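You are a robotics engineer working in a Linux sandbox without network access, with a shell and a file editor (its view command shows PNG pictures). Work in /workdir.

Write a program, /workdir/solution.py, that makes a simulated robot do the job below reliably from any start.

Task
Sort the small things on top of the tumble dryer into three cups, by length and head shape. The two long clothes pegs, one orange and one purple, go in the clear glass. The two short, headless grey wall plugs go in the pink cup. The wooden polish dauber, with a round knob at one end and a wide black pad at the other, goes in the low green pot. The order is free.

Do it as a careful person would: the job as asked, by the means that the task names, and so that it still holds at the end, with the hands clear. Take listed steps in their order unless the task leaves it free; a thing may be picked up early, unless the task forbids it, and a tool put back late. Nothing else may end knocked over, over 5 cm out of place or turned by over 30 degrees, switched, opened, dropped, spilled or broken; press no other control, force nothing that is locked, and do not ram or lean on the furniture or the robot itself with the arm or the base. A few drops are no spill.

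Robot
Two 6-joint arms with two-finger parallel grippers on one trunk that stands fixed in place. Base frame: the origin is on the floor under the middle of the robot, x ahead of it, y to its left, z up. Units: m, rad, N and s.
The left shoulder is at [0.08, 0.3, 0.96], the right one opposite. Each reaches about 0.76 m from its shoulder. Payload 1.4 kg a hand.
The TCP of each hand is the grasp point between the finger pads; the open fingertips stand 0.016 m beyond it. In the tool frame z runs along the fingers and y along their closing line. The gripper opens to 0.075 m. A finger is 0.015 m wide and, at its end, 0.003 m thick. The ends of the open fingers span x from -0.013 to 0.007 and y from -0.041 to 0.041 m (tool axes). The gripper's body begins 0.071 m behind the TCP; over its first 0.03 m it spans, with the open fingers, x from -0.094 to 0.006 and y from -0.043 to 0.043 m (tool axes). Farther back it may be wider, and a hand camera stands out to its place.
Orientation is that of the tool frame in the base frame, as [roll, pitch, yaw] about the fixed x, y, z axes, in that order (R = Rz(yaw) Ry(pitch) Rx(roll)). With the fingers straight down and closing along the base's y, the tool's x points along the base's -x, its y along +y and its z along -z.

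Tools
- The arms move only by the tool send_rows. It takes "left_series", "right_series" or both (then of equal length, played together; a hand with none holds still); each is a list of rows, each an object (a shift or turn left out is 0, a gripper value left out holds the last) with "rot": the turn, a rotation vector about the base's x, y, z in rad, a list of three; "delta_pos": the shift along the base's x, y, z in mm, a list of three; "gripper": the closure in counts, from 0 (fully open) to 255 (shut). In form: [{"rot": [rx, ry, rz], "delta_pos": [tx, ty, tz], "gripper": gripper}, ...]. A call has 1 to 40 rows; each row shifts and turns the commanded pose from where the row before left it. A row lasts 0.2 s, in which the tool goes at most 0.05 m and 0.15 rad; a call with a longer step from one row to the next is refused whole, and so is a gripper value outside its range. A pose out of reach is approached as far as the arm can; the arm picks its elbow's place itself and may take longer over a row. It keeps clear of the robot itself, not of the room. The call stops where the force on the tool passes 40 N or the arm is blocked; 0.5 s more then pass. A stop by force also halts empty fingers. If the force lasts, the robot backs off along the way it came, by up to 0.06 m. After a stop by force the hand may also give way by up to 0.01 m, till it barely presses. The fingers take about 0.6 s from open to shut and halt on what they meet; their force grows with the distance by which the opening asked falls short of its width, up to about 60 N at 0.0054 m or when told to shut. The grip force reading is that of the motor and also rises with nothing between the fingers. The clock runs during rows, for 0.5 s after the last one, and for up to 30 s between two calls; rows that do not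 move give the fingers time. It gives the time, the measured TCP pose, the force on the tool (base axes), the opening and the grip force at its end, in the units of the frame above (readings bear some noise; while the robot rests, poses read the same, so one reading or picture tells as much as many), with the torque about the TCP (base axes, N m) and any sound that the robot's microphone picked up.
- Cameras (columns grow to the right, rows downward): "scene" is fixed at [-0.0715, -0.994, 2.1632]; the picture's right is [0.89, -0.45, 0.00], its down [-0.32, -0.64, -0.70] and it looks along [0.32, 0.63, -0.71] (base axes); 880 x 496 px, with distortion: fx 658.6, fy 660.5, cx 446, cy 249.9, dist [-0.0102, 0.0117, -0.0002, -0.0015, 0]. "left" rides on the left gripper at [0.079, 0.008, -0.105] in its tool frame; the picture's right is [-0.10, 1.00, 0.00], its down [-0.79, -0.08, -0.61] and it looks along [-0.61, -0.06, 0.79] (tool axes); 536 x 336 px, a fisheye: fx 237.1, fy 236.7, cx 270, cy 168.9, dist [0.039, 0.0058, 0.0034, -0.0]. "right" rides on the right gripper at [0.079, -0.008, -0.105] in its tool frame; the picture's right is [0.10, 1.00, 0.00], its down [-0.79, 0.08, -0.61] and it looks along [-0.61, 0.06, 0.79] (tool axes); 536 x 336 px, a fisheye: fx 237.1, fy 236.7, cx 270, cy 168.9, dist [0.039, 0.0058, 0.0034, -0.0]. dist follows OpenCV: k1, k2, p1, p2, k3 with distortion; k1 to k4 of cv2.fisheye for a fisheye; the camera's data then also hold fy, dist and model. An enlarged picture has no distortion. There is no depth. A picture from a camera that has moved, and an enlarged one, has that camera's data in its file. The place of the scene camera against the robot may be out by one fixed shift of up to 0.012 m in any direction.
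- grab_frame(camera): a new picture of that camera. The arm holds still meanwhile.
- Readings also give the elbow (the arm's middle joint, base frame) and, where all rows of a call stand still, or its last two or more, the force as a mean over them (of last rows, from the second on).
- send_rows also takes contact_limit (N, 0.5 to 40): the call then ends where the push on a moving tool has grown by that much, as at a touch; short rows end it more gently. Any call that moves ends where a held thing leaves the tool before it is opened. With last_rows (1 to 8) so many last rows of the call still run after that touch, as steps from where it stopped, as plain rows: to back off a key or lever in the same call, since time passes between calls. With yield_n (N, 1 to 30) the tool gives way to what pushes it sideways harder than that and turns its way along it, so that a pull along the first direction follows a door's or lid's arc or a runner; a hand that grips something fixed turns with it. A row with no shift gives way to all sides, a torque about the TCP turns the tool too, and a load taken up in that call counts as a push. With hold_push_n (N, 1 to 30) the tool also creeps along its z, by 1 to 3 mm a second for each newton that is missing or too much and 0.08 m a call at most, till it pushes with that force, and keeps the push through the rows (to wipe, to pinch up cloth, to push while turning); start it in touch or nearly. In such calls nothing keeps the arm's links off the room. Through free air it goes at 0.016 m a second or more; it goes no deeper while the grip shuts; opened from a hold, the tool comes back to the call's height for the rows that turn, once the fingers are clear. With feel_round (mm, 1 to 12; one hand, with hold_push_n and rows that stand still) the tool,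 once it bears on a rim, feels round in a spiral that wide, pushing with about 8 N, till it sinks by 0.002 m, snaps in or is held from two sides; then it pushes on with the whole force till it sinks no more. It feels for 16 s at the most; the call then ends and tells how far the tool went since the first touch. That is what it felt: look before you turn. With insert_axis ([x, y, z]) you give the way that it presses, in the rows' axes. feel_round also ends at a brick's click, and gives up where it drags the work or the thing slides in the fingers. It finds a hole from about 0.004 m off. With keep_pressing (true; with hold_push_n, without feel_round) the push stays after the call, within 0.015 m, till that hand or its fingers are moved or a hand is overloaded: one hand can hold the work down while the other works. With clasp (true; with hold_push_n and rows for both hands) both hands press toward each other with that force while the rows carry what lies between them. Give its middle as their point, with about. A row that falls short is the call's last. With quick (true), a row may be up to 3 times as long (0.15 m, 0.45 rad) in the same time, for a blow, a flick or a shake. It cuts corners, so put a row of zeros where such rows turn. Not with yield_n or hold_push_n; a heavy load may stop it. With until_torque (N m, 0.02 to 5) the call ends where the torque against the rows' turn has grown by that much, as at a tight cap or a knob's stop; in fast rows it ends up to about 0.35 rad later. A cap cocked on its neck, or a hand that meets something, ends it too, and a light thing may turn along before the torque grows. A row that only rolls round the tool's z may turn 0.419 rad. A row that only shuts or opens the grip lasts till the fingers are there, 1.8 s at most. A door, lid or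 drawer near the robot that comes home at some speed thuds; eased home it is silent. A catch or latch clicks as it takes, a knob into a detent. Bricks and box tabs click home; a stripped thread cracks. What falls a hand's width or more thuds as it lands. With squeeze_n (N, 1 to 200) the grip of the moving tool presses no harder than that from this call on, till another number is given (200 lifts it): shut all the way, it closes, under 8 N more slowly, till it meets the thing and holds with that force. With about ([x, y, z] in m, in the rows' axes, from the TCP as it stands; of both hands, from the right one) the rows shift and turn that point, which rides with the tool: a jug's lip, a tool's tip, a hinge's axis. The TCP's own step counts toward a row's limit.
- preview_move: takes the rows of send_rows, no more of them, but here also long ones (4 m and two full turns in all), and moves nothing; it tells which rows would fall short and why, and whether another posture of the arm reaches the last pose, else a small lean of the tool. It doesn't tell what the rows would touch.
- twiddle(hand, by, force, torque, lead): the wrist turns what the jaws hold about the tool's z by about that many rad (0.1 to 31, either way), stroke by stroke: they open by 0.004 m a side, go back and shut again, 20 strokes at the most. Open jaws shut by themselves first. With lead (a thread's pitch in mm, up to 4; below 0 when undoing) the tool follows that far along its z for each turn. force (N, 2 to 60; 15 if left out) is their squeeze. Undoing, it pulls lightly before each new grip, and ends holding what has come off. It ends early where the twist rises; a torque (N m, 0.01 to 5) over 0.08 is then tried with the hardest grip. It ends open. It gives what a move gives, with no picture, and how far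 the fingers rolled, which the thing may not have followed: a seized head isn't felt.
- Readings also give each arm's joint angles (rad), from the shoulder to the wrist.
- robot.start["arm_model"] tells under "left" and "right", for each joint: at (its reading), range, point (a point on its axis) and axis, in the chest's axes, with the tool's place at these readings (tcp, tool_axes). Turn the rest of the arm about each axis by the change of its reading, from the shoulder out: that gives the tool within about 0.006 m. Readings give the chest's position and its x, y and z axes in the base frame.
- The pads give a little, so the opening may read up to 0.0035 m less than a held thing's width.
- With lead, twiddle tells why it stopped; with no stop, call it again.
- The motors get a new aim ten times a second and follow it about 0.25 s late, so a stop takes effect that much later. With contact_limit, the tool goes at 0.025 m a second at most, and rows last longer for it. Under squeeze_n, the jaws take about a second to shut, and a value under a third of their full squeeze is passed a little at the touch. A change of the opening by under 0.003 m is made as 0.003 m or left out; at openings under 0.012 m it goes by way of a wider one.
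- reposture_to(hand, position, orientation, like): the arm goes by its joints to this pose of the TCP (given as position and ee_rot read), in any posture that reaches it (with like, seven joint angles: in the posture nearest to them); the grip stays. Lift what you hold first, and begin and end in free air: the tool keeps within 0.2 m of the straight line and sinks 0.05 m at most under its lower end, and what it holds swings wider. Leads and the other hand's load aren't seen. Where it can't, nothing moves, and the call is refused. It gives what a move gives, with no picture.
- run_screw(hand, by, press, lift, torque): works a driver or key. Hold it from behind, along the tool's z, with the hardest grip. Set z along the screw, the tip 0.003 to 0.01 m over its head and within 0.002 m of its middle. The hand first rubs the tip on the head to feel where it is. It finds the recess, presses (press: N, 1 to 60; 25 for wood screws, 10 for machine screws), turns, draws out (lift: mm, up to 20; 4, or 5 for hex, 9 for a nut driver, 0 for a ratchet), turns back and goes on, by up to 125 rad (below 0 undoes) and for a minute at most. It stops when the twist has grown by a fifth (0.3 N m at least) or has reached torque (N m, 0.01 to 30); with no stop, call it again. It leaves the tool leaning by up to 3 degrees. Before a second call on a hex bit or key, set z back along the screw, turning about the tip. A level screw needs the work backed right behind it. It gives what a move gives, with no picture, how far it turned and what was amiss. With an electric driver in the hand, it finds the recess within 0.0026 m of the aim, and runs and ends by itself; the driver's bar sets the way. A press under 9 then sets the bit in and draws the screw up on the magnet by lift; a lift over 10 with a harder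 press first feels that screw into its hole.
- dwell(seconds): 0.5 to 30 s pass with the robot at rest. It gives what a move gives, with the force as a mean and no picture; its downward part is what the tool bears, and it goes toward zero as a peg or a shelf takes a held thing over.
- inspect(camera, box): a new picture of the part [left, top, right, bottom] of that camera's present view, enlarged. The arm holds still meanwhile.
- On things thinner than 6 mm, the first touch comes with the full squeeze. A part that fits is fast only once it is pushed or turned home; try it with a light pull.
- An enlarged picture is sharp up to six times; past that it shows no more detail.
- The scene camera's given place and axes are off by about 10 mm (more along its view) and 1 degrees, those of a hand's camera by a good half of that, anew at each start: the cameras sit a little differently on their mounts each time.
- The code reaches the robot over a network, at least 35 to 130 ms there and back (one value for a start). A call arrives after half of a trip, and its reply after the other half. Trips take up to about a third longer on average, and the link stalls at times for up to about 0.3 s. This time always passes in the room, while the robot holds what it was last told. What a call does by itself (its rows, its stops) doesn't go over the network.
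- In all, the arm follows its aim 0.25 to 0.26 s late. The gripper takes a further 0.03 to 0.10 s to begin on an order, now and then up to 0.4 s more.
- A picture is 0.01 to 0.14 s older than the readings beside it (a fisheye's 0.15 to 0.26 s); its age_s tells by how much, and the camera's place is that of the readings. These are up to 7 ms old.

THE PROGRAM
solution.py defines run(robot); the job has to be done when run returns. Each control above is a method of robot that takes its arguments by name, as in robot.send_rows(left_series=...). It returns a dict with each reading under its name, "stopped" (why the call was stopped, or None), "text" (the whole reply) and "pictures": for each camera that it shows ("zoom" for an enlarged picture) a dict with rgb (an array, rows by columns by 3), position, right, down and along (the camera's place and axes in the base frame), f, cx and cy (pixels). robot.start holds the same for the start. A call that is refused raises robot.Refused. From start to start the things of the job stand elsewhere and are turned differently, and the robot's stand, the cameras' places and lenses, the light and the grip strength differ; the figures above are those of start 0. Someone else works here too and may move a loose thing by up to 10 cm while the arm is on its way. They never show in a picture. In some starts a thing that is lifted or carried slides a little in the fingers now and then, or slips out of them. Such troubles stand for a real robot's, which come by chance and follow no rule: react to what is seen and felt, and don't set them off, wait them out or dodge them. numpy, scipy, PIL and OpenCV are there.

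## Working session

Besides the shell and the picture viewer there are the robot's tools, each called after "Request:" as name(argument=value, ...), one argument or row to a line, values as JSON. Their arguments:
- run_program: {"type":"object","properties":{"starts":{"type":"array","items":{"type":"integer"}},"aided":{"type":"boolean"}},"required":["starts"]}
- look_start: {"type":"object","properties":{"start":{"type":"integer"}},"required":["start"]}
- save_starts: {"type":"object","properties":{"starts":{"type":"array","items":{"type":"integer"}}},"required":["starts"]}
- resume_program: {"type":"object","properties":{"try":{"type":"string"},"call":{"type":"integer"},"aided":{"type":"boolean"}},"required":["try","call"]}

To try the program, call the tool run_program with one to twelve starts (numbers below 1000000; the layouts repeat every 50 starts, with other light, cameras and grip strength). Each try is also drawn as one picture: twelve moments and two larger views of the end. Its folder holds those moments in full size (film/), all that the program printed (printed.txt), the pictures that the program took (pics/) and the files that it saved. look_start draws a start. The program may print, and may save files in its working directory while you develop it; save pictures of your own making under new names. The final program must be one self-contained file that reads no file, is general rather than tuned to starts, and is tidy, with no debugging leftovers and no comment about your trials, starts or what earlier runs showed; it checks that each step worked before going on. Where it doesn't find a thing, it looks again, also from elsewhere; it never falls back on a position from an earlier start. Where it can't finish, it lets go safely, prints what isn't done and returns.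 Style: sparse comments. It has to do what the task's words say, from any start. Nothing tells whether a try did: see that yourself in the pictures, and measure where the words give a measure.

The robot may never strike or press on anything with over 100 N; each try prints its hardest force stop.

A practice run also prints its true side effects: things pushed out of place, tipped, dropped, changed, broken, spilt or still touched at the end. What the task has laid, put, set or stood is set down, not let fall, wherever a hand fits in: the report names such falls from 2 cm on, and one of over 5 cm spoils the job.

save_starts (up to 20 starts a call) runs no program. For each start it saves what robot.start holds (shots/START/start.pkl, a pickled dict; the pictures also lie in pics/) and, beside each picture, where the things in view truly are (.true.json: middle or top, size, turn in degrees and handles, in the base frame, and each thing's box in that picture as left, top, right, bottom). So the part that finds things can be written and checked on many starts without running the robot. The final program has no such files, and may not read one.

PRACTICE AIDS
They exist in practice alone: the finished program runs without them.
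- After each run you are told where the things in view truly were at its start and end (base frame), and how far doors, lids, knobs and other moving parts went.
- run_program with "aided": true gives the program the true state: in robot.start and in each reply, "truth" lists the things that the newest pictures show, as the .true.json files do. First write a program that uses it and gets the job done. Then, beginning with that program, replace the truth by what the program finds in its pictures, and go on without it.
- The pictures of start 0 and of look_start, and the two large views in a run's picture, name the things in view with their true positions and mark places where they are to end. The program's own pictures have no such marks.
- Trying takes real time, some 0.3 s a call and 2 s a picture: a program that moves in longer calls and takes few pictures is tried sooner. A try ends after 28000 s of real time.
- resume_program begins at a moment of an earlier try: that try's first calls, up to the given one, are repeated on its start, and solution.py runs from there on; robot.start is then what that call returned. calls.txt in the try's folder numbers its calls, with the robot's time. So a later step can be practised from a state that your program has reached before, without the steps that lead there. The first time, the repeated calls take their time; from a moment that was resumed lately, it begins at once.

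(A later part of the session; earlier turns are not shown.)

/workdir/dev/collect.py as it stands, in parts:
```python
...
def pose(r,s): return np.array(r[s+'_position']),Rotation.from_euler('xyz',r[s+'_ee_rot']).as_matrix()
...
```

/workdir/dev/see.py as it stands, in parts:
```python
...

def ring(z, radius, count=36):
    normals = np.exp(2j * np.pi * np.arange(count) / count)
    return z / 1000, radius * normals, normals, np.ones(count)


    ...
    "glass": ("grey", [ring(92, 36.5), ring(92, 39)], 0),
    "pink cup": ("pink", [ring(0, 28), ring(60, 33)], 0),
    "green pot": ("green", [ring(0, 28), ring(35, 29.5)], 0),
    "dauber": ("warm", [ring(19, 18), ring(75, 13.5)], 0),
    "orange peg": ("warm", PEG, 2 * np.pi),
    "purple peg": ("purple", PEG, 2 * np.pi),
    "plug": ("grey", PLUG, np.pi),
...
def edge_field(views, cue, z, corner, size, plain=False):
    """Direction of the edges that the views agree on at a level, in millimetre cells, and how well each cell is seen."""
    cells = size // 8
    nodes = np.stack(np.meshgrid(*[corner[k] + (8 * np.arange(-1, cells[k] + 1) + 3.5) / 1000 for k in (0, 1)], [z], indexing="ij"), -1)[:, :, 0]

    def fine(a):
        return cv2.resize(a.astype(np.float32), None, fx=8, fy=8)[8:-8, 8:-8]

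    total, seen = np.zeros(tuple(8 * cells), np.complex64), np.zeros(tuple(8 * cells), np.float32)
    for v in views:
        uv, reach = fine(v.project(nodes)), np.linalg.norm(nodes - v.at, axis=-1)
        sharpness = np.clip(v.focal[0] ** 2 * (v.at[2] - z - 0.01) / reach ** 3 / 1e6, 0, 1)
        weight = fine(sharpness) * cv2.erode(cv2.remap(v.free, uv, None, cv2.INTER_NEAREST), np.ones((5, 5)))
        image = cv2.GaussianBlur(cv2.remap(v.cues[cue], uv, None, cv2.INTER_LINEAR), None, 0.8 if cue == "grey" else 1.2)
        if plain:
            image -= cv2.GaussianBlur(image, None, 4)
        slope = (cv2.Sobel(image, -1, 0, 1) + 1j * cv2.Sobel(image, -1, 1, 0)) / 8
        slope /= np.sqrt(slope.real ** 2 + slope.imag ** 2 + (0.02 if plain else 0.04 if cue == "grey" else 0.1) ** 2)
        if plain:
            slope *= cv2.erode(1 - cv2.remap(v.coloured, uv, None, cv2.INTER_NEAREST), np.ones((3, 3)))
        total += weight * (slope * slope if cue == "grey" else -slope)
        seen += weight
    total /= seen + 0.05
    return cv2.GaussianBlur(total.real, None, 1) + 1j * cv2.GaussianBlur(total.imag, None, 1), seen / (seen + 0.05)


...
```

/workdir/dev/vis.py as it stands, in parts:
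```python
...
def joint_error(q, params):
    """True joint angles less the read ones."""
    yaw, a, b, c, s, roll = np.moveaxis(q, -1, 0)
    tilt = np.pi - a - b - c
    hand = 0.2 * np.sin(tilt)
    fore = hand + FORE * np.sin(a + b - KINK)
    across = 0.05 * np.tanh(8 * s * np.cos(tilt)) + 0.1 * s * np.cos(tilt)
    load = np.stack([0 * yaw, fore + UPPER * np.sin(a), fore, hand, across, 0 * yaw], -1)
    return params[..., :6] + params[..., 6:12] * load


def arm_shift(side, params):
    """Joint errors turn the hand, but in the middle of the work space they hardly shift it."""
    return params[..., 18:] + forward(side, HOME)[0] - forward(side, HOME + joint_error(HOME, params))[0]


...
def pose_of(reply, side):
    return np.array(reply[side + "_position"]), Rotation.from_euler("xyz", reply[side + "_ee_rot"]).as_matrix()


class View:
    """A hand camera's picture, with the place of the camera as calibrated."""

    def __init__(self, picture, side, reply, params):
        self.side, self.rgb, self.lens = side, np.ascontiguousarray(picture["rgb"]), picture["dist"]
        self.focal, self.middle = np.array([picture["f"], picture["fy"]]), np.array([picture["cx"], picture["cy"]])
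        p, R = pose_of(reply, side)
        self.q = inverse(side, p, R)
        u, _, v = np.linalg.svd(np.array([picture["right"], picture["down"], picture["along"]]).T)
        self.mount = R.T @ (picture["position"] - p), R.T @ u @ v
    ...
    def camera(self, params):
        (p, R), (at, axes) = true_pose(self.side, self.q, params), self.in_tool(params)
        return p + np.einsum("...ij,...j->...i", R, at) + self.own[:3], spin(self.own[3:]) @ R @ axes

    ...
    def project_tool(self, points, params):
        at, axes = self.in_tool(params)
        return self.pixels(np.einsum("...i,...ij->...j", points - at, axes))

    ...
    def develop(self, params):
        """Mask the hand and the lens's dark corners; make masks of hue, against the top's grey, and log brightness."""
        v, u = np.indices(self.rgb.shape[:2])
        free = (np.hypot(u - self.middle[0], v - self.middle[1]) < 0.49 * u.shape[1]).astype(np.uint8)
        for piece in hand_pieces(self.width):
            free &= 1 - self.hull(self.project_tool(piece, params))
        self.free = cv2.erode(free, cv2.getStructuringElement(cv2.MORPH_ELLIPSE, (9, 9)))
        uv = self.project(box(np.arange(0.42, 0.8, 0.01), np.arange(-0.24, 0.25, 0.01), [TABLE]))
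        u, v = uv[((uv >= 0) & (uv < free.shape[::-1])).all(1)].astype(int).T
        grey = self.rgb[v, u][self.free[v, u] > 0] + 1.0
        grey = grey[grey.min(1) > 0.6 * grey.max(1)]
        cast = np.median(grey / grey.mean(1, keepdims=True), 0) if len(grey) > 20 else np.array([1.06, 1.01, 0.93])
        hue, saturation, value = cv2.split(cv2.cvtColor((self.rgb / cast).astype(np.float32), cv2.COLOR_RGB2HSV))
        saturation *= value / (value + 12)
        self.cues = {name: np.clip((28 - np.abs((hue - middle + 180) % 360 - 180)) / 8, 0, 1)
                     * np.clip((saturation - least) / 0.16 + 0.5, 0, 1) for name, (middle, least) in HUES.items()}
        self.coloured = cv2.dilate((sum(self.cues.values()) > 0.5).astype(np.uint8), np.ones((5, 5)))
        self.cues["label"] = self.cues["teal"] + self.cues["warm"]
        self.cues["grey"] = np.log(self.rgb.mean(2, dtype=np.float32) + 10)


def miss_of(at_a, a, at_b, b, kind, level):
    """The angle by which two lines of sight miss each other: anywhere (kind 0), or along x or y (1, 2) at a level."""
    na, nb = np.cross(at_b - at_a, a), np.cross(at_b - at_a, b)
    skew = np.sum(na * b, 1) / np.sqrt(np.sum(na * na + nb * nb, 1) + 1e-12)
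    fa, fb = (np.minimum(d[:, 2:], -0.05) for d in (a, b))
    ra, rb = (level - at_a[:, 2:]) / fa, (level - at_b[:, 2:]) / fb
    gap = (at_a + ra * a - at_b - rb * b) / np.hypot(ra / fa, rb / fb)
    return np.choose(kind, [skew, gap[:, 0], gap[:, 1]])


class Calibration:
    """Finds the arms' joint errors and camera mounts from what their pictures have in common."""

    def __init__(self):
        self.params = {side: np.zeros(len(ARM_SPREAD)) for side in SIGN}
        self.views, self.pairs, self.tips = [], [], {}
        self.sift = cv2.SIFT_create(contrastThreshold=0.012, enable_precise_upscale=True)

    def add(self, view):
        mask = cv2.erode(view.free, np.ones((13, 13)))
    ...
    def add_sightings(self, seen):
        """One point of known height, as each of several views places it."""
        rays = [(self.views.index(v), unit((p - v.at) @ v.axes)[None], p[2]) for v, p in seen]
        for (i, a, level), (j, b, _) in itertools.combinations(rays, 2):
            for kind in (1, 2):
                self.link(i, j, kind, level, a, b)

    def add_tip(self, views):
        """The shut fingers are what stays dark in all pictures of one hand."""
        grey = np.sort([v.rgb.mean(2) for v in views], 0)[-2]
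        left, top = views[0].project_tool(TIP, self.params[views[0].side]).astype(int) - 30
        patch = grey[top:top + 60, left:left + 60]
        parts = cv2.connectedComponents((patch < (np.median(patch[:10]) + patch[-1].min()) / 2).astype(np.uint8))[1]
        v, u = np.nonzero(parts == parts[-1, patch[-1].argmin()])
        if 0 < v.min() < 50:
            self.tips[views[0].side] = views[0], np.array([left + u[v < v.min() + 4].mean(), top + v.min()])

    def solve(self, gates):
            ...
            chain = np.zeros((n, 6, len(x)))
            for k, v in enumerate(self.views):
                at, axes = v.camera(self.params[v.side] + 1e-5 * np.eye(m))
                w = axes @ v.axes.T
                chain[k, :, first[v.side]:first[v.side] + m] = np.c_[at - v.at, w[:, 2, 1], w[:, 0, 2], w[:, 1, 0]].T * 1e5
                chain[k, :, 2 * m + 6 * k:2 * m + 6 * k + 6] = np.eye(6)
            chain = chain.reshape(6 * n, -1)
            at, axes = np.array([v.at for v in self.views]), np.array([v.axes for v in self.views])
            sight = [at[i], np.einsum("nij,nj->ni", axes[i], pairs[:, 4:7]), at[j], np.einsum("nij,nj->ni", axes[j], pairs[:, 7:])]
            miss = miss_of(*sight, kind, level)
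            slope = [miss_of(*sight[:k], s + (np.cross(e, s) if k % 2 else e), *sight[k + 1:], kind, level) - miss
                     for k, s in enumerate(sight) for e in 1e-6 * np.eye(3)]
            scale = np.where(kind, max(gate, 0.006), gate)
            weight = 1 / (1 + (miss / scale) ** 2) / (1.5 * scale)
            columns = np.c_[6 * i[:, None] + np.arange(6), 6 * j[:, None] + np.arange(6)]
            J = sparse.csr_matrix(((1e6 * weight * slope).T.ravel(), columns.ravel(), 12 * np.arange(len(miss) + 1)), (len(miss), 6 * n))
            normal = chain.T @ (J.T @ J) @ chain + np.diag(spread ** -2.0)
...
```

```bash
mkdir -p /workdir/src && cd /workdir/src && cat > a_base.py <<'E'
"""Sort the pegs, the wall plugs and the dauber on the dryer into their cups.

The hand cameras calibrate the arms and find each thing by its outline. Every grasp is planned
together with its release, and both are checked in a fresh picture just before they are made.
"""
import itertools
from dataclasses import dataclass

import cv2
import numpy as np
from scipy import sparse
from scipy.spatial.transform import Rotation

SIGN = {"left": 1, "right": -1}
UP = np.array([0.0, 0.0, 1.0])
TABLE = 0.85
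SAFE = TABLE + 0.118
OPENING = 0.075


# ---------------------------------------------------------------- arm and hand

# Joints: yaw, shoulder, elbow, wrist pitch, wrist yaw, roll.
BASE, SHOULDER, UPPER, FORE, LINK, KINK = np.array([0.06, 0.3, 0.96]), 0.02, 0.264, 0.2523, 0.074, 0.24
WRIST = np.array([-0.0436, 0.0, -0.1665])
DOWN = np.diag([-1.0, 1.0, -1.0])
LOW = np.array([-1.6, -1.45, 0.46, -1.49, -1.4, -2.01])
HIGH = np.array([1.6, 1.9, 2.95, 1.49, 1.4, 2.01])
FRICTION = np.radians([0.05, 0.55, 0.45, 0.4, 0.2, 0.25])
HOME = np.array([0.0, 0.465, 1.627, 1.047, 0.0, 0.0])
PARK = np.array([0.75, -0.05, 1.6, 1.2, 0.0, 0.0])
SURVEY = np.array([[-0.25, 0.19, 1.41, 1.35, -0.35, -0.1], [-0.09, 0.53, 1.21, 0.78, -0.43, -0.62],
                   [0.11, 0.38, 1.48, 0.97, -0.58, -1.68], [-0.51, 0.6, 1.11, 1.21, 0.55, 1.87],
                   [-0.74, 0.43, 1.32, 0.86, -0.23, 1.83]])
# Finger sections along the tool's z: z, x of the back edge, thickness.
FINGER = np.array([[16, -7, 2.5], [4, -15, 4.5], [-10, -27, 7.5], [-19, -35, 10.5],
                   [-40, -55, 18.5], [-49, -70, 22], [-55, -93, 25], [-70, -93, 26]]) / 1000
FRONT = 0.0065
TIP = np.array([FRONT, 0.0, 0.015])


def turn(axis, angle):
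    angle = np.asarray(angle, float)
    i, j = (axis + 1) % 3, (axis + 2) % 3
    R = np.zeros(angle.shape + (3, 3))
    R[..., axis, axis] = 1
    R[..., i, i] = R[..., j, j] = np.cos(angle)
    R[..., j, i] = np.sin(angle)
    R[..., i, j] = -np.sin(angle)
    return R


def spin(v):
    return Rotation.from_rotvec(v).as_matrix()


def unit(v):
    return v / (np.linalg.norm(v, axis=-1, keepdims=True) + 1e-12)


def grid(*axes):
    return np.stack(np.meshgrid(*axes, indexing="ij"), -1).reshape(-1, len(axes))


def placed(points, p, R):
    return points @ np.swapaxes(R, -1, -2) + p[..., None, :]


def aim(yaw, tilt, side=0.0, roll=0.0):
    return turn(2, yaw) @ turn(1, -np.asarray(tilt)) @ turn(0, side) @ DOWN @ turn(2, roll)


def forward(side, q):
    yaw, a, b, c, s, roll = np.moveaxis(q, -1, 0)
    tilt = np.pi - a - b - c
    r = SHOULDER + UPPER * np.sin(a) + FORE * np.sin(a + b - KINK) + LINK * np.sin(tilt)
    z = UPPER * np.cos(a) + FORE * np.cos(a + b - KINK) - LINK * np.cos(tilt)
    R = aim(yaw, tilt, s, roll)
    return BASE * [1, SIGN[side], 1] + np.stack([r * np.cos(yaw), r * np.sin(yaw), z], -1) - R @ WRIST, R


def inverse(side, p, R):
    w = p + R @ WRIST - BASE * [1, SIGN[side], 1]
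    yaw = np.arctan2(w[..., 1], w[..., 0])
    A = turn(2, -yaw) @ R
    s = np.arcsin(np.clip(A[..., 1, 2], -1, 1))
    tilt = np.arctan2(A[..., 0, 2], -A[..., 2, 2])
    roll = np.arctan2(A[..., 1, 0], A[..., 1, 1])
    r = np.hypot(w[..., 0], w[..., 1]) - SHOULDER - LINK * np.sin(tilt)
    z = w[..., 2] + LINK * np.cos(tilt)
    bend = np.arccos(np.clip((r * r + z * z - UPPER ** 2 - FORE ** 2) / (2 * UPPER * FORE), -1, 1))
    a = np.arctan2(r, z) - np.arctan2(FORE * np.sin(bend), UPPER + FORE * np.cos(bend))
    return np.stack([yaw, a, bend + KINK, np.pi - a - bend - KINK - tilt, s, roll], -1)


def pose_of(reply, side):
    return np.array(reply[side + "_position"]), Rotation.from_euler("xyz", reply[side + "_ee_rot"]).as_matrix()


def hand_pieces(width):
    """Convex pieces of the fingers and the gripper's body, as points on their edges."""
    pieces = [np.vstack([grid([back, FRONT], sign * (width / 2 + np.array([0, thick])), [z]) for z, back, thick in np.linspace(a, b, 3)])
              for sign in (1, -1) for a, b in zip(FINGER, FINGER[1:])]
    return pieces + [grid(np.linspace(-0.094, FRONT, 4), np.linspace(-0.044, 0.044, 5), [-0.063, -0.09]),
                     grid([-0.07, -0.014], [-0.03, 0, 0.03], [-0.12, -0.15])]


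def hand_points(width):
    camera = grid([0.074, 0.1], [-0.012, 0.012], [-0.128, -0.102]), grid([0.02, 0.04, 0.06], [-0.008, 0.008], [-0.13, -0.114])
    return np.unique(np.vstack([*hand_pieces(width), *camera]), axis=0)
E
cat > b_cal.py <<'E'


# ---------------------------------------------------------------- pictures and calibration

# Per arm: six joint offsets, six sags, the camera's shift and turn on its mount, the shift of the whole arm.
ARM_SPREAD = np.r_[np.radians([0.6, 0.5, 0.6, 2.5, 2.5, 2.0, 0.01, 0.5, 0.5, 1.5, 1.5, 0.01]),
                   [0.005] * 3, np.radians([0.4] * 3), 0.003, 0.003, 0.006]
VIEW_SPREAD = np.r_[[0.0005] * 3, np.radians([0.1] * 3)]
# Middle hue and least saturation.
HUES = {"purple": (268, 0.28), "pink": (335, 0.16), "warm": (28, 0.28), "green": (118, 0.26), "teal": (176, 0.35)}


def joint_error(q, params):
    """True joint angles less the read ones."""
    yaw, a, b, c, s, roll = np.moveaxis(q, -1, 0)
    tilt = np.pi - a - b - c
    hand = 0.2 * np.sin(tilt)
    fore = hand + FORE * np.sin(a + b - KINK)
    across = 0.05 * np.tanh(8 * s * np.cos(tilt)) + 0.1 * s * np.cos(tilt)
    load = np.stack([0 * yaw, fore + UPPER * np.sin(a), fore, hand, across, 0 * yaw], -1)
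    return params[..., :6] + params[..., 6:12] * load


def arm_shift(side, params):
    """Joint errors turn the hand, but in the middle of the work space they hardly shift it."""
    return params[..., 18:] + forward(side, HOME)[0] - forward(side, HOME + joint_error(HOME, params))[0]


def true_pose(side, q, params):
    p, R = forward(side, q + joint_error(q, params))
    return p + arm_shift(side, params), R


class View:
    """A hand camera's picture, with the place of the camera as calibrated."""

    def __init__(self, picture, side, reply, params, load=None):
        self.side, self.rgb, self.lens = side, np.ascontiguousarray(picture["rgb"]), picture["dist"]
        self.focal, self.middle = np.array([picture["f"], picture["fy"]]), np.array([picture["cx"], picture["cy"]])
        p, R = pose_of(reply, side)
        self.q, self.width, self.load = inverse(side, p, R), reply[side + "_width"], load
        u, _, v = np.linalg.svd(np.array([picture["right"], picture["down"], picture["along"]]).T)
        self.mount = R.T @ (picture["position"] - p), R.T @ u @ v
        self.own = np.zeros(6)
        self.place(params)
        self.develop(params)

    def in_tool(self, params):
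        return self.mount[0] + params[..., 12:15], spin(params[..., 15:18]) @ self.mount[1]

    def camera(self, params):
        (p, R), (at, axes) = true_pose(self.side, self.q, params), self.in_tool(params)
        return p + np.einsum("...ij,...j->...i", R, at) + self.own[:3], spin(self.own[3:]) @ R @ axes

    def place(self, params):
        self.at, self.axes = self.camera(params)

    def bend(self, t):
        return 1 + t * t * np.polyval(self.lens[::-1], t * t)

    def pixels(self, d):
        r = np.hypot(d[..., :1], d[..., 1:2]) + 1e-12
        t = np.minimum(np.arctan2(r, d[..., 2:]), 1.5)
        return d[..., :2] / r * t * self.bend(t) * self.focal + self.middle

    def project(self, points):
        return self.pixels((points - self.at) @ self.axes)

    def project_tool(self, points, params):
        at, axes = self.in_tool(params)
        return self.pixels(np.einsum("...i,...ij->...j", points - at, axes))

    def rays(self, uv):
        xy = (uv - self.middle) / self.focal
        t = r = np.hypot(xy[:, :1], xy[:, 1:]) + 1e-12
        for _ in range(10):
            t = r / self.bend(t)
        return np.c_[xy / r * np.sin(t), np.cos(t)]

    def hull(self, uv):
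        return cv2.fillConvexPoly(np.zeros(self.rgb.shape[:2], np.uint8), cv2.convexHull(uv.round().astype(np.int32)), 1)

    def develop(self, params):
        """Mask the hand and the lens's dark corners; make masks of hue, against the top's grey, and log brightness."""
        v, u = np.indices(self.rgb.shape[:2])
        free = (np.hypot(u - self.middle[0], v - self.middle[1]) < 0.49 * u.shape[1]).astype(np.uint8)
        for piece in hand_pieces(self.width) + ([] if self.load is None else [self.load]):
            free &= 1 - self.hull(self.project_tool(piece, params))
        self.free = cv2.erode(free, cv2.getStructuringElement(cv2.MORPH_ELLIPSE, (9, 9)))
        uv = self.project(grid(np.arange(0.42, 0.8, 0.01), np.arange(-0.24, 0.25, 0.01), [TABLE]))
        u, v = uv[((uv >= 0) & (uv < free.shape[::-1])).all(1)].astype(int).T
        grey = self.rgb[v, u][self.free[v, u] > 0] + 1.0
        grey = grey[grey.min(1) > 0.6 * grey.max(1)]
        cast = np.median(grey / grey.mean(1, keepdims=True), 0) if len(grey) > 20 else np.array([1.06, 1.01, 0.93])
        hue, saturation, value = cv2.split(cv2.cvtColor((self.rgb / cast).astype(np.float32), cv2.COLOR_RGB2HSV))
        saturation *= value / (value + 12)
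        self.cues = {name: np.clip((28 - np.abs((hue - middle + 180) % 360 - 180)) / 8, 0, 1)
                     * np.clip((saturation - least) / 0.16 + 0.5, 0, 1) for name, (middle, least) in HUES.items()}
        self.coloured = cv2.dilate((sum(self.cues.values()) > 0.5).astype(np.uint8), np.ones((5, 5)))
        self.cues["label"] = self.cues["teal"] + self.cues["warm"]
        self.cues["grey"] = self.cues["plain"] = np.log(self.rgb.mean(2, dtype=np.float32) + 10)


def miss_of(at_a, a, at_b, b, kind, level):
    """The angle by which two lines of sight miss each other: anywhere (kind 0), or along x or y (1, 2) at a level."""
    na, nb = np.cross(at_b - at_a, a), np.cross(at_b - at_a, b)
    skew = np.sum(na * b, 1) / np.sqrt(np.sum(na * na + nb * nb, 1) + 1e-12)
    fa, fb = (np.minimum(d[:, 2:], -0.05) for d in (a, b))
    ra, rb = (level - at_a[:, 2:]) / fa, (level - at_b[:, 2:]) / fb
    gap = (at_a + ra * a - at_b - rb * b) / np.hypot(ra / fa, rb / fb)
    return np.choose(kind, [skew, gap[:, 0], gap[:, 1]])


class Calibration:
    """Finds the arms' joint errors and camera mounts from what their pictures have in common."""

    def __init__(self):
        self.params = {side: np.zeros(len(ARM_SPREAD)) for side in SIGN}
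        self.views, self.pairs, self.tips = [], [], {}
        self.sift = cv2.SIFT_create(contrastThreshold=0.012, enable_precise_upscale=True)

    def add(self, view):
        mask = cv2.erode(view.free, np.ones((13, 13)))
        keys, marks = self.sift.detectAndCompute(cv2.cvtColor(view.rgb, cv2.COLOR_RGB2GRAY), mask)
        view.keys = view.rays(np.array([k.pt for k in keys]).reshape(-1, 2))
        view.marks = np.sqrt(marks / marks.sum(1, keepdims=True)) if len(keys) > 20 else None
        for k, other in enumerate(self.views):
            if view.marks is not None and other.marks is not None and np.linalg.norm(view.at - other.at) > 0.02:
                like = view.marks @ other.marks.T
                best, top = like.argmax(1), np.partition(like, -2, axis=1)[:, -2:]
                good = np.nonzero((1 - top[:, 1] < 0.6 * (1 - top[:, 0])) & (like.argmax(0)[best] == np.arange(len(best))))[0]
                good = good[::len(good) // 60 + 1]
                self.link(len(self.views), k, 0, 0, view.keys[good], other.keys[best[good]])
        self.views.append(view)

    def link(self, i, j, kind, level, a, b):
        self.pairs.append(np.c_[np.tile([i, j, kind, level], (len(a), 1)), a, b])

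    def add_sightings(self, seen):
        """One point of known height, as each of several views places it."""
        rays = [(self.views.index(v), unit((p - v.at) @ v.axes)[None], p[2]) for v, p in seen]
        for (i, a, level), (j, b, _) in itertools.combinations(rays, 2):
            for kind in (1, 2):
                self.link(i, j, kind, level, a, b)

    def add_tip(self, views):
        """The shut fingers are what stays dark in all pictures of one hand."""
        grey = np.sort([v.rgb.mean(2) for v in views], 0)[-2]
        left, top = views[0].project_tool(TIP, self.params[views[0].side]).astype(int) - 30
        patch = grey[top:top + 60, left:left + 60]
        parts = cv2.connectedComponents((patch < (np.median(patch[:10]) + patch[-1].min()) / 2).astype(np.uint8))[1]
        v, u = np.nonzero(parts == parts[-1, patch[-1].argmin()])
        if 0 < v.min() < 50:
            self.tips[views[0].side] = views[0], np.array([left + u[v < v.min() + 4].mean(), top + v.min()])

    def solve(self, gates):
        pairs, n, m = np.vstack(self.pairs), len(self.views), len(ARM_SPREAD)
        (i, j, kind), level = pairs[:, :3].astype(int).T, pairs[:, 3:4]
        own = {side: slice(m * k, m * k + m) for k, side in enumerate(SIGN)}
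        spread = np.r_[ARM_SPREAD, ARM_SPREAD, np.tile(VIEW_SPREAD, n)]
        x = np.concatenate([self.params[side] for side in SIGN] + [v.own for v in self.views])
        for gate in gates:
            chain = np.zeros((n, 6, len(x)))
            for k, v in enumerate(self.views):
                at, axes = v.camera(self.params[v.side] + 1e-5 * np.eye(m))
                w = axes @ v.axes.T
                chain[k, :, own[v.side]] = np.c_[at - v.at, w[:, 2, 1], w[:, 0, 2], w[:, 1, 0]].T * 1e5
                chain[k, :, 2 * m + 6 * k:2 * m + 6 * k + 6] = np.eye(6)
            chain = chain.reshape(6 * n, -1)
            at, axes = np.array([v.at for v in self.views]), np.array([v.axes for v in self.views])
            sight = [at[i], np.einsum("nij,nj->ni", axes[i], pairs[:, 4:7]), at[j], np.einsum("nij,nj->ni", axes[j], pairs[:, 7:])]
            miss = miss_of(*sight, kind, level)
            slope = [miss_of(*sight[:k], s + (np.cross(e, s) if k % 2 else e), *sight[k + 1:], kind, level) - miss
                     for k, s in enumerate(sight) for e in 1e-6 * np.eye(3)]
            scale = np.where(kind, max(gate, 0.006), gate)
            weight = 1 / (1 + (miss / scale) ** 2) / (1.5 * scale)
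            columns = np.c_[6 * i[:, None] + np.arange(6), 6 * j[:, None] + np.arange(6)]
            J = sparse.csr_matrix(((1e6 * weight * slope).T.ravel(), columns.ravel(), 12 * np.arange(len(miss) + 1)), (len(miss), 6 * n))
            normal = chain.T @ (J.T @ J) @ chain + np.diag(spread ** -2.0)
            pull = chain.T @ (J.T @ (miss * weight)) + x / spread ** 2
            for side, (v, uv) in self.tips.items():
                here = v.project_tool(TIP, self.params[side])
                J = (v.project_tool(TIP, self.params[side] + 1e-5 * np.eye(m)) - here) * 1e5
                normal[own[side], own[side]] += J @ J.T
                pull[own[side]] += J @ (here - uv)
            x = x - np.linalg.solve(normal, pull)
            self.params = dict(zip(SIGN, x[:2 * m].reshape(2, m)))
            for v, slack in zip(self.views, x[2 * m:].reshape(n, 6)):
                v.own = slack
                v.place(self.params[v.side])
E
cat > c_things.py <<'E'


# ---------------------------------------------------------------- the things and how they are found

def ring(z, radius, count=36):
    normals = np.exp(2j * np.pi * np.arange(count) / count)
    return z / 1000, radius * normals, normals, np.ones(count)


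def lines(z, *parts):
    """Straight edges (from, to, weight) in mm, with what they bound on their left; a weight below 0 asks for no edge."""
    points, normals, weights = [], [], []
    for a, b, weight in parts:
        count = int(np.clip(abs(b - a) / 4, 2, 10))
        points += list(a + (b - a) * (np.arange(count) + 0.5) / count)
        normals += [-1j * (b - a) / abs(b - a)] * count
        weights += [weight] * count
    return z / 1000, np.array(points), np.array(normals), np.array(weights)


def outline(z, profile, closed=True):
    """The outline of a shape given by its half widths along its length."""
    corners = [complex(u, w) for u, w in profile[::-1]] + [complex(u, -w) for u, w in profile]
    return lines(z, *[(corners[k - 1], corners[k], 1) for k in range(0 if closed else 1, len(corners))])


def rod(profile, height):
    """Points on a round thing that lies along x."""
    angles = np.arange(8) * np.pi / 4
    return np.array([(u, r * np.cos(a), height + r * np.sin(a)) for u, r in profile for a in angles]) / 1000


@dataclass(eq=False)
class Kind:
    cue: str
    layers: list            # outlines at one or more heights
    yaws: tuple             # range of turns to search
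    solid: tuple            # half length, half width, radius round them, height
    least: float = 0.25     # score of a true match
    hollow: tuple = None    # of a cup: inner radius below and above, height of the floor
    body: np.ndarray = None
    grips: tuple = ()       # place along the thing, direction of its long part, cost
    widths: tuple = None    # opening to take it, least and most while held
    hang: tuple = None      # best tilt from grasp to release, and its tolerance


ROUND, ANY, FACING = (0, 0.1), (0, 2 * np.pi), (-0.34, 0.35)
PEG_SHAPE, PLUG_SHAPE = [(-36, 11), (36, 5.5)], [(u, 4) for u in (-18, -6, 6, 18)]
DAUBER_SHAPE = [(-42, 17), (-26, 18), (-18, 18), (-8, 8), (18, 8), (24, 11), (32, 13), (39, 11), (43, 6)]
PEG = dict(layers=[outline(z, PEG_SHAPE) for z in (1, 11)], yaws=ANY, solid=(0.036, 0.01, 0, 0.011), least=0.3,
           body=np.vstack([grid([u], [-w, w], [0, 11]) for u, w in np.linspace(*PEG_SHAPE, 8)]) / 1000,
           grips=((0.022, np.pi, 0), (-0.014, 0, 1.0)), widths=(0.044, 0.006, 0.026), hang=(1.0, 0.5))
KINDS = {
    "glass": Kind("grey", [ring(92, 36.5), ring(92, 39)], ROUND, (0, 0, 0.04, 0.092), 0.28, (0.032, 0.036, 0.012)),
    "pink cup": Kind("pink", [ring(0, 28), ring(60, 33)], ROUND, (0, 0, 0.034, 0.06), 0.22, (0.027, 0.0315, 0.004)),
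    "green pot": Kind("green", [ring(0, 28), ring(35, 29.5)], ROUND, (0, 0, 0.03, 0.035), 0.22, (0.0265, 0.0275, 0.004)),
    "powder box": Kind("label", [outline(1, [(-40, 86), (0, 86)], False)], FACING, (0.04, 0.088, 0, 0.23), 0.15),
    "jug": Kind("green", [outline(8, [(-45, 70), (0, 70)], False)], FACING, (0.03, 0.06, 0.018, 0.27), 0.15),
    "salt": Kind("grey", [outline(60, [(-48, 28), (48, 28)]), outline(1, [(-48, 29), (-8, 29)], False)], FACING,
                 (0.05, 0.03, 0, 0.06), 0.18),
    "dauber": Kind("warm", [ring(17, 18), ring(79, 12)], ROUND, (0, 0, 0.018, 0.085), 0.28,
                   body=rod(DAUBER_SHAPE, 0)[:, ::-1] + 0.042 * UP,
                   grips=((0, 0, 0),), widths=(0.058, 0.018, 0.031), hang=(0, 0.42)),
    "fallen dauber": Kind("warm", [outline(16, DAUBER_SHAPE[1:])], ANY, (0.042, 0.017, 0, 0.036), 0.35,
                          body=rod(DAUBER_SHAPE, 17), grips=((0.031, np.pi, 0),), widths=(0.056, 0.013, 0.031), hang=(1.57, 0.55)),
    "orange peg": Kind("warm", **PEG),
    "purple peg": Kind("purple", **PEG),
    "plug": Kind("plain", [lines(4, *[(-16 + w, 16 + w, 1) for w in (-3.5j, 0, 3.5j)], *[(u - 4j, u + 4j, 3) for u in (-18, 18)],
                                 *[(u + w, u + 10 + w, -1.5) for u in (-33, 23) for w in (-3.5j, 0, 3.5j)],
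                                 *[(-12 + w, 12 + w, -1) for w in (-14j, 14j)])],
                 (0, np.pi), (0.018, 0.004, 0, 0.008), 0.2, body=rod(PLUG_SHAPE, 4),
                 grips=((0.006, np.pi, 0), (-0.006, 0, 0)), widths=(0.034, 0.003, 0.012), hang=(0.7, 1.2)),
}
GOALS = {"dauber": "green pot", "orange peg": "glass", "purple peg": "glass", "plug": "pink cup"}


@dataclass(eq=False)
class Thing:
    name: str
    kind: Kind
    pose: np.ndarray = None     # x, y and turn; None while its place is unknown
    done: bool = False
    failures: int = 0

    def frame(self):
        return np.r_[self.pose[:2], TABLE], turn(2, self.pose[2])


@dataclass
class Match:
    pose: np.ndarray
    score: float
    share: float    # how much of the outline is in view


def edge_field(views, cue, z, corner, size):
    """Direction of the edges that the views agree on at a level, in millimetre cells, and how well each cell is seen."""
    cells = np.asarray(size) // 8
    nodes = grid(*[corner[k] + (8 * np.arange(-1, cells[k] + 1) + 3.5) / 1000 for k in (0, 1)], [z]).reshape(*cells + 2, 3)

    def fine(a):
        return cv2.resize(a.astype(np.float32), None, fx=8, fy=8)[8:-8, 8:-8]

    total, seen = np.zeros(8 * cells, np.complex64), np.zeros(8 * cells, np.float32)
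    for v in views:
        uv, reach = fine(v.project(nodes)), np.linalg.norm(nodes - v.at, axis=-1)
        sharpness = np.clip(v.focal[0] ** 2 * (v.at[2] - z - 0.01) / reach ** 3 / 1e6, 0, 1)
        weight = fine(sharpness) * cv2.erode(cv2.remap(v.free, uv, None, cv2.INTER_NEAREST), np.ones((5, 5)))
        image = cv2.GaussianBlur(cv2.remap(v.cues[cue], uv, None, cv2.INTER_LINEAR), None, 0.8 if cue in GREYS else 1.2)
        if cue == "plain":
            image -= cv2.GaussianBlur(image, None, 4)
        slope = (cv2.Sobel(image, -1, 0, 1) + 1j * cv2.Sobel(image, -1, 1, 0)) / 8
        slope /= np.sqrt(slope.real ** 2 + slope.imag ** 2 + GREYS.get(cue, 0.1) ** 2)
        if cue == "plain":
            slope *= cv2.erode(1 - cv2.remap(v.coloured, uv, None, cv2.INTER_NEAREST), np.ones((3, 3)))
        total += weight * (slope * slope if cue in GREYS else -slope)
        seen += weight
    total /= seen + 0.05
    return cv2.GaussianBlur(total.real, None, 1) + 1j * cv2.GaussianBlur(total.imag, None, 1), seen / (seen + 0.05)


def scores(kind, views, middle, span, yaws, step, lift):
    """Score of an outline for each turn and each place within span of middle; also the places and the share in view."""
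    order, count = 2 if kind.cue in GREYS else 1, np.full(2, 2 * int(span * 1000 / step) + 1)
    margin = int(max(np.abs(layer[1]).max() for layer in kind.layers)) + 4
    first = middle[:2] - (count - 1) / 2000 * step
    score, share = np.zeros((len(yaws), *count), np.float32), np.zeros(count, np.float32)
    for z, points, normals, weights in kind.layers:
        field, seen = edge_field(views, kind.cue, TABLE + z + lift, first - margin / 1000, count * step + 2 * margin + 8)
        weights = (weights / weights[weights > 0].sum() / len(kind.layers)).astype(np.float32)
        for k, yaw in enumerate(yaws):
            for p, n, w in zip(points * np.exp(1j * yaw), normals * np.exp(1j * yaw), weights):
                i, j = margin + round(p.real), margin + round(p.imag)
                cut = np.s_[i:i + count[0] * step:step, j:j + count[1] * step:step]
                score[k] += w * ((field[cut] * np.complex64(n.conjugate() ** order)).real if w > 0 else np.abs(field[cut]))
                share += seen[cut] * (max(w, 0) / len(yaws))
    return score, first + np.moveaxis(np.indices(count), 0, -1) * step / 1000, share


def refine(kind, views, pose, span, lift=0.0):
    yaws = pose[2] + (np.zeros(1) if kind.yaws == ROUND else np.linspace(-0.2, 0.2, 11))
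    score, places, share = scores(kind, views, pose, span, yaws, 1, lift)
    k, i, j = np.unravel_index(score.argmax(), score.shape)
    return Match(np.r_[places[i, j], yaws[k]], score[k, i, j], share[i, j])


def search(kind, views, middle, span, count=3):
    """The best matches within span of middle, the best first."""
    yaws = np.arange(*kind.yaws, 0.17)
    score, places, _ = scores(kind, views, middle, span, yaws, 3, 0.0)
    found = []
    for _ in range(count):
        k, i, j = np.unravel_index(score.argmax(), score.shape)
        found.append(refine(kind, views, np.r_[places[i, j], yaws[k]], 0.005))
        score[:, np.linalg.norm(places - places[i, j], axis=-1) < 0.02] = -1
    return sorted(found, key=lambda m: -m.score)


def find_top(views):
    """The middle of the dryer's top, from its front and side edges."""
    field, width = edge_field(views, "grey", TABLE, (0.2, -0.48), (560, 960))[0].real, round(2000 * HALF_TOP)
    front = field[:260, 280:680].mean(1).argmax()
    across = -field[front + 20:].mean(0)
    return np.array([0.2 + front / 1000, -0.48 + (across[:-width] + across[width:]).argmax() / 1000]) + HALF_TOP
E
python3 - <<'E'
s=open('/workdir/src/c_things.py').read()
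s=s.replace("def ring(z,","# Cues whose edges count either way round, with the slope at which an edge begins to count.\nGREYS = {\"grey\": 0.04, \"plain\": 0.02}\nHALF_TOP = 0.299\n\n\ndef ring(z,",1)
open('/workdir/src/c_things.py','w').write(s)
E
```

```text
(no output)
```

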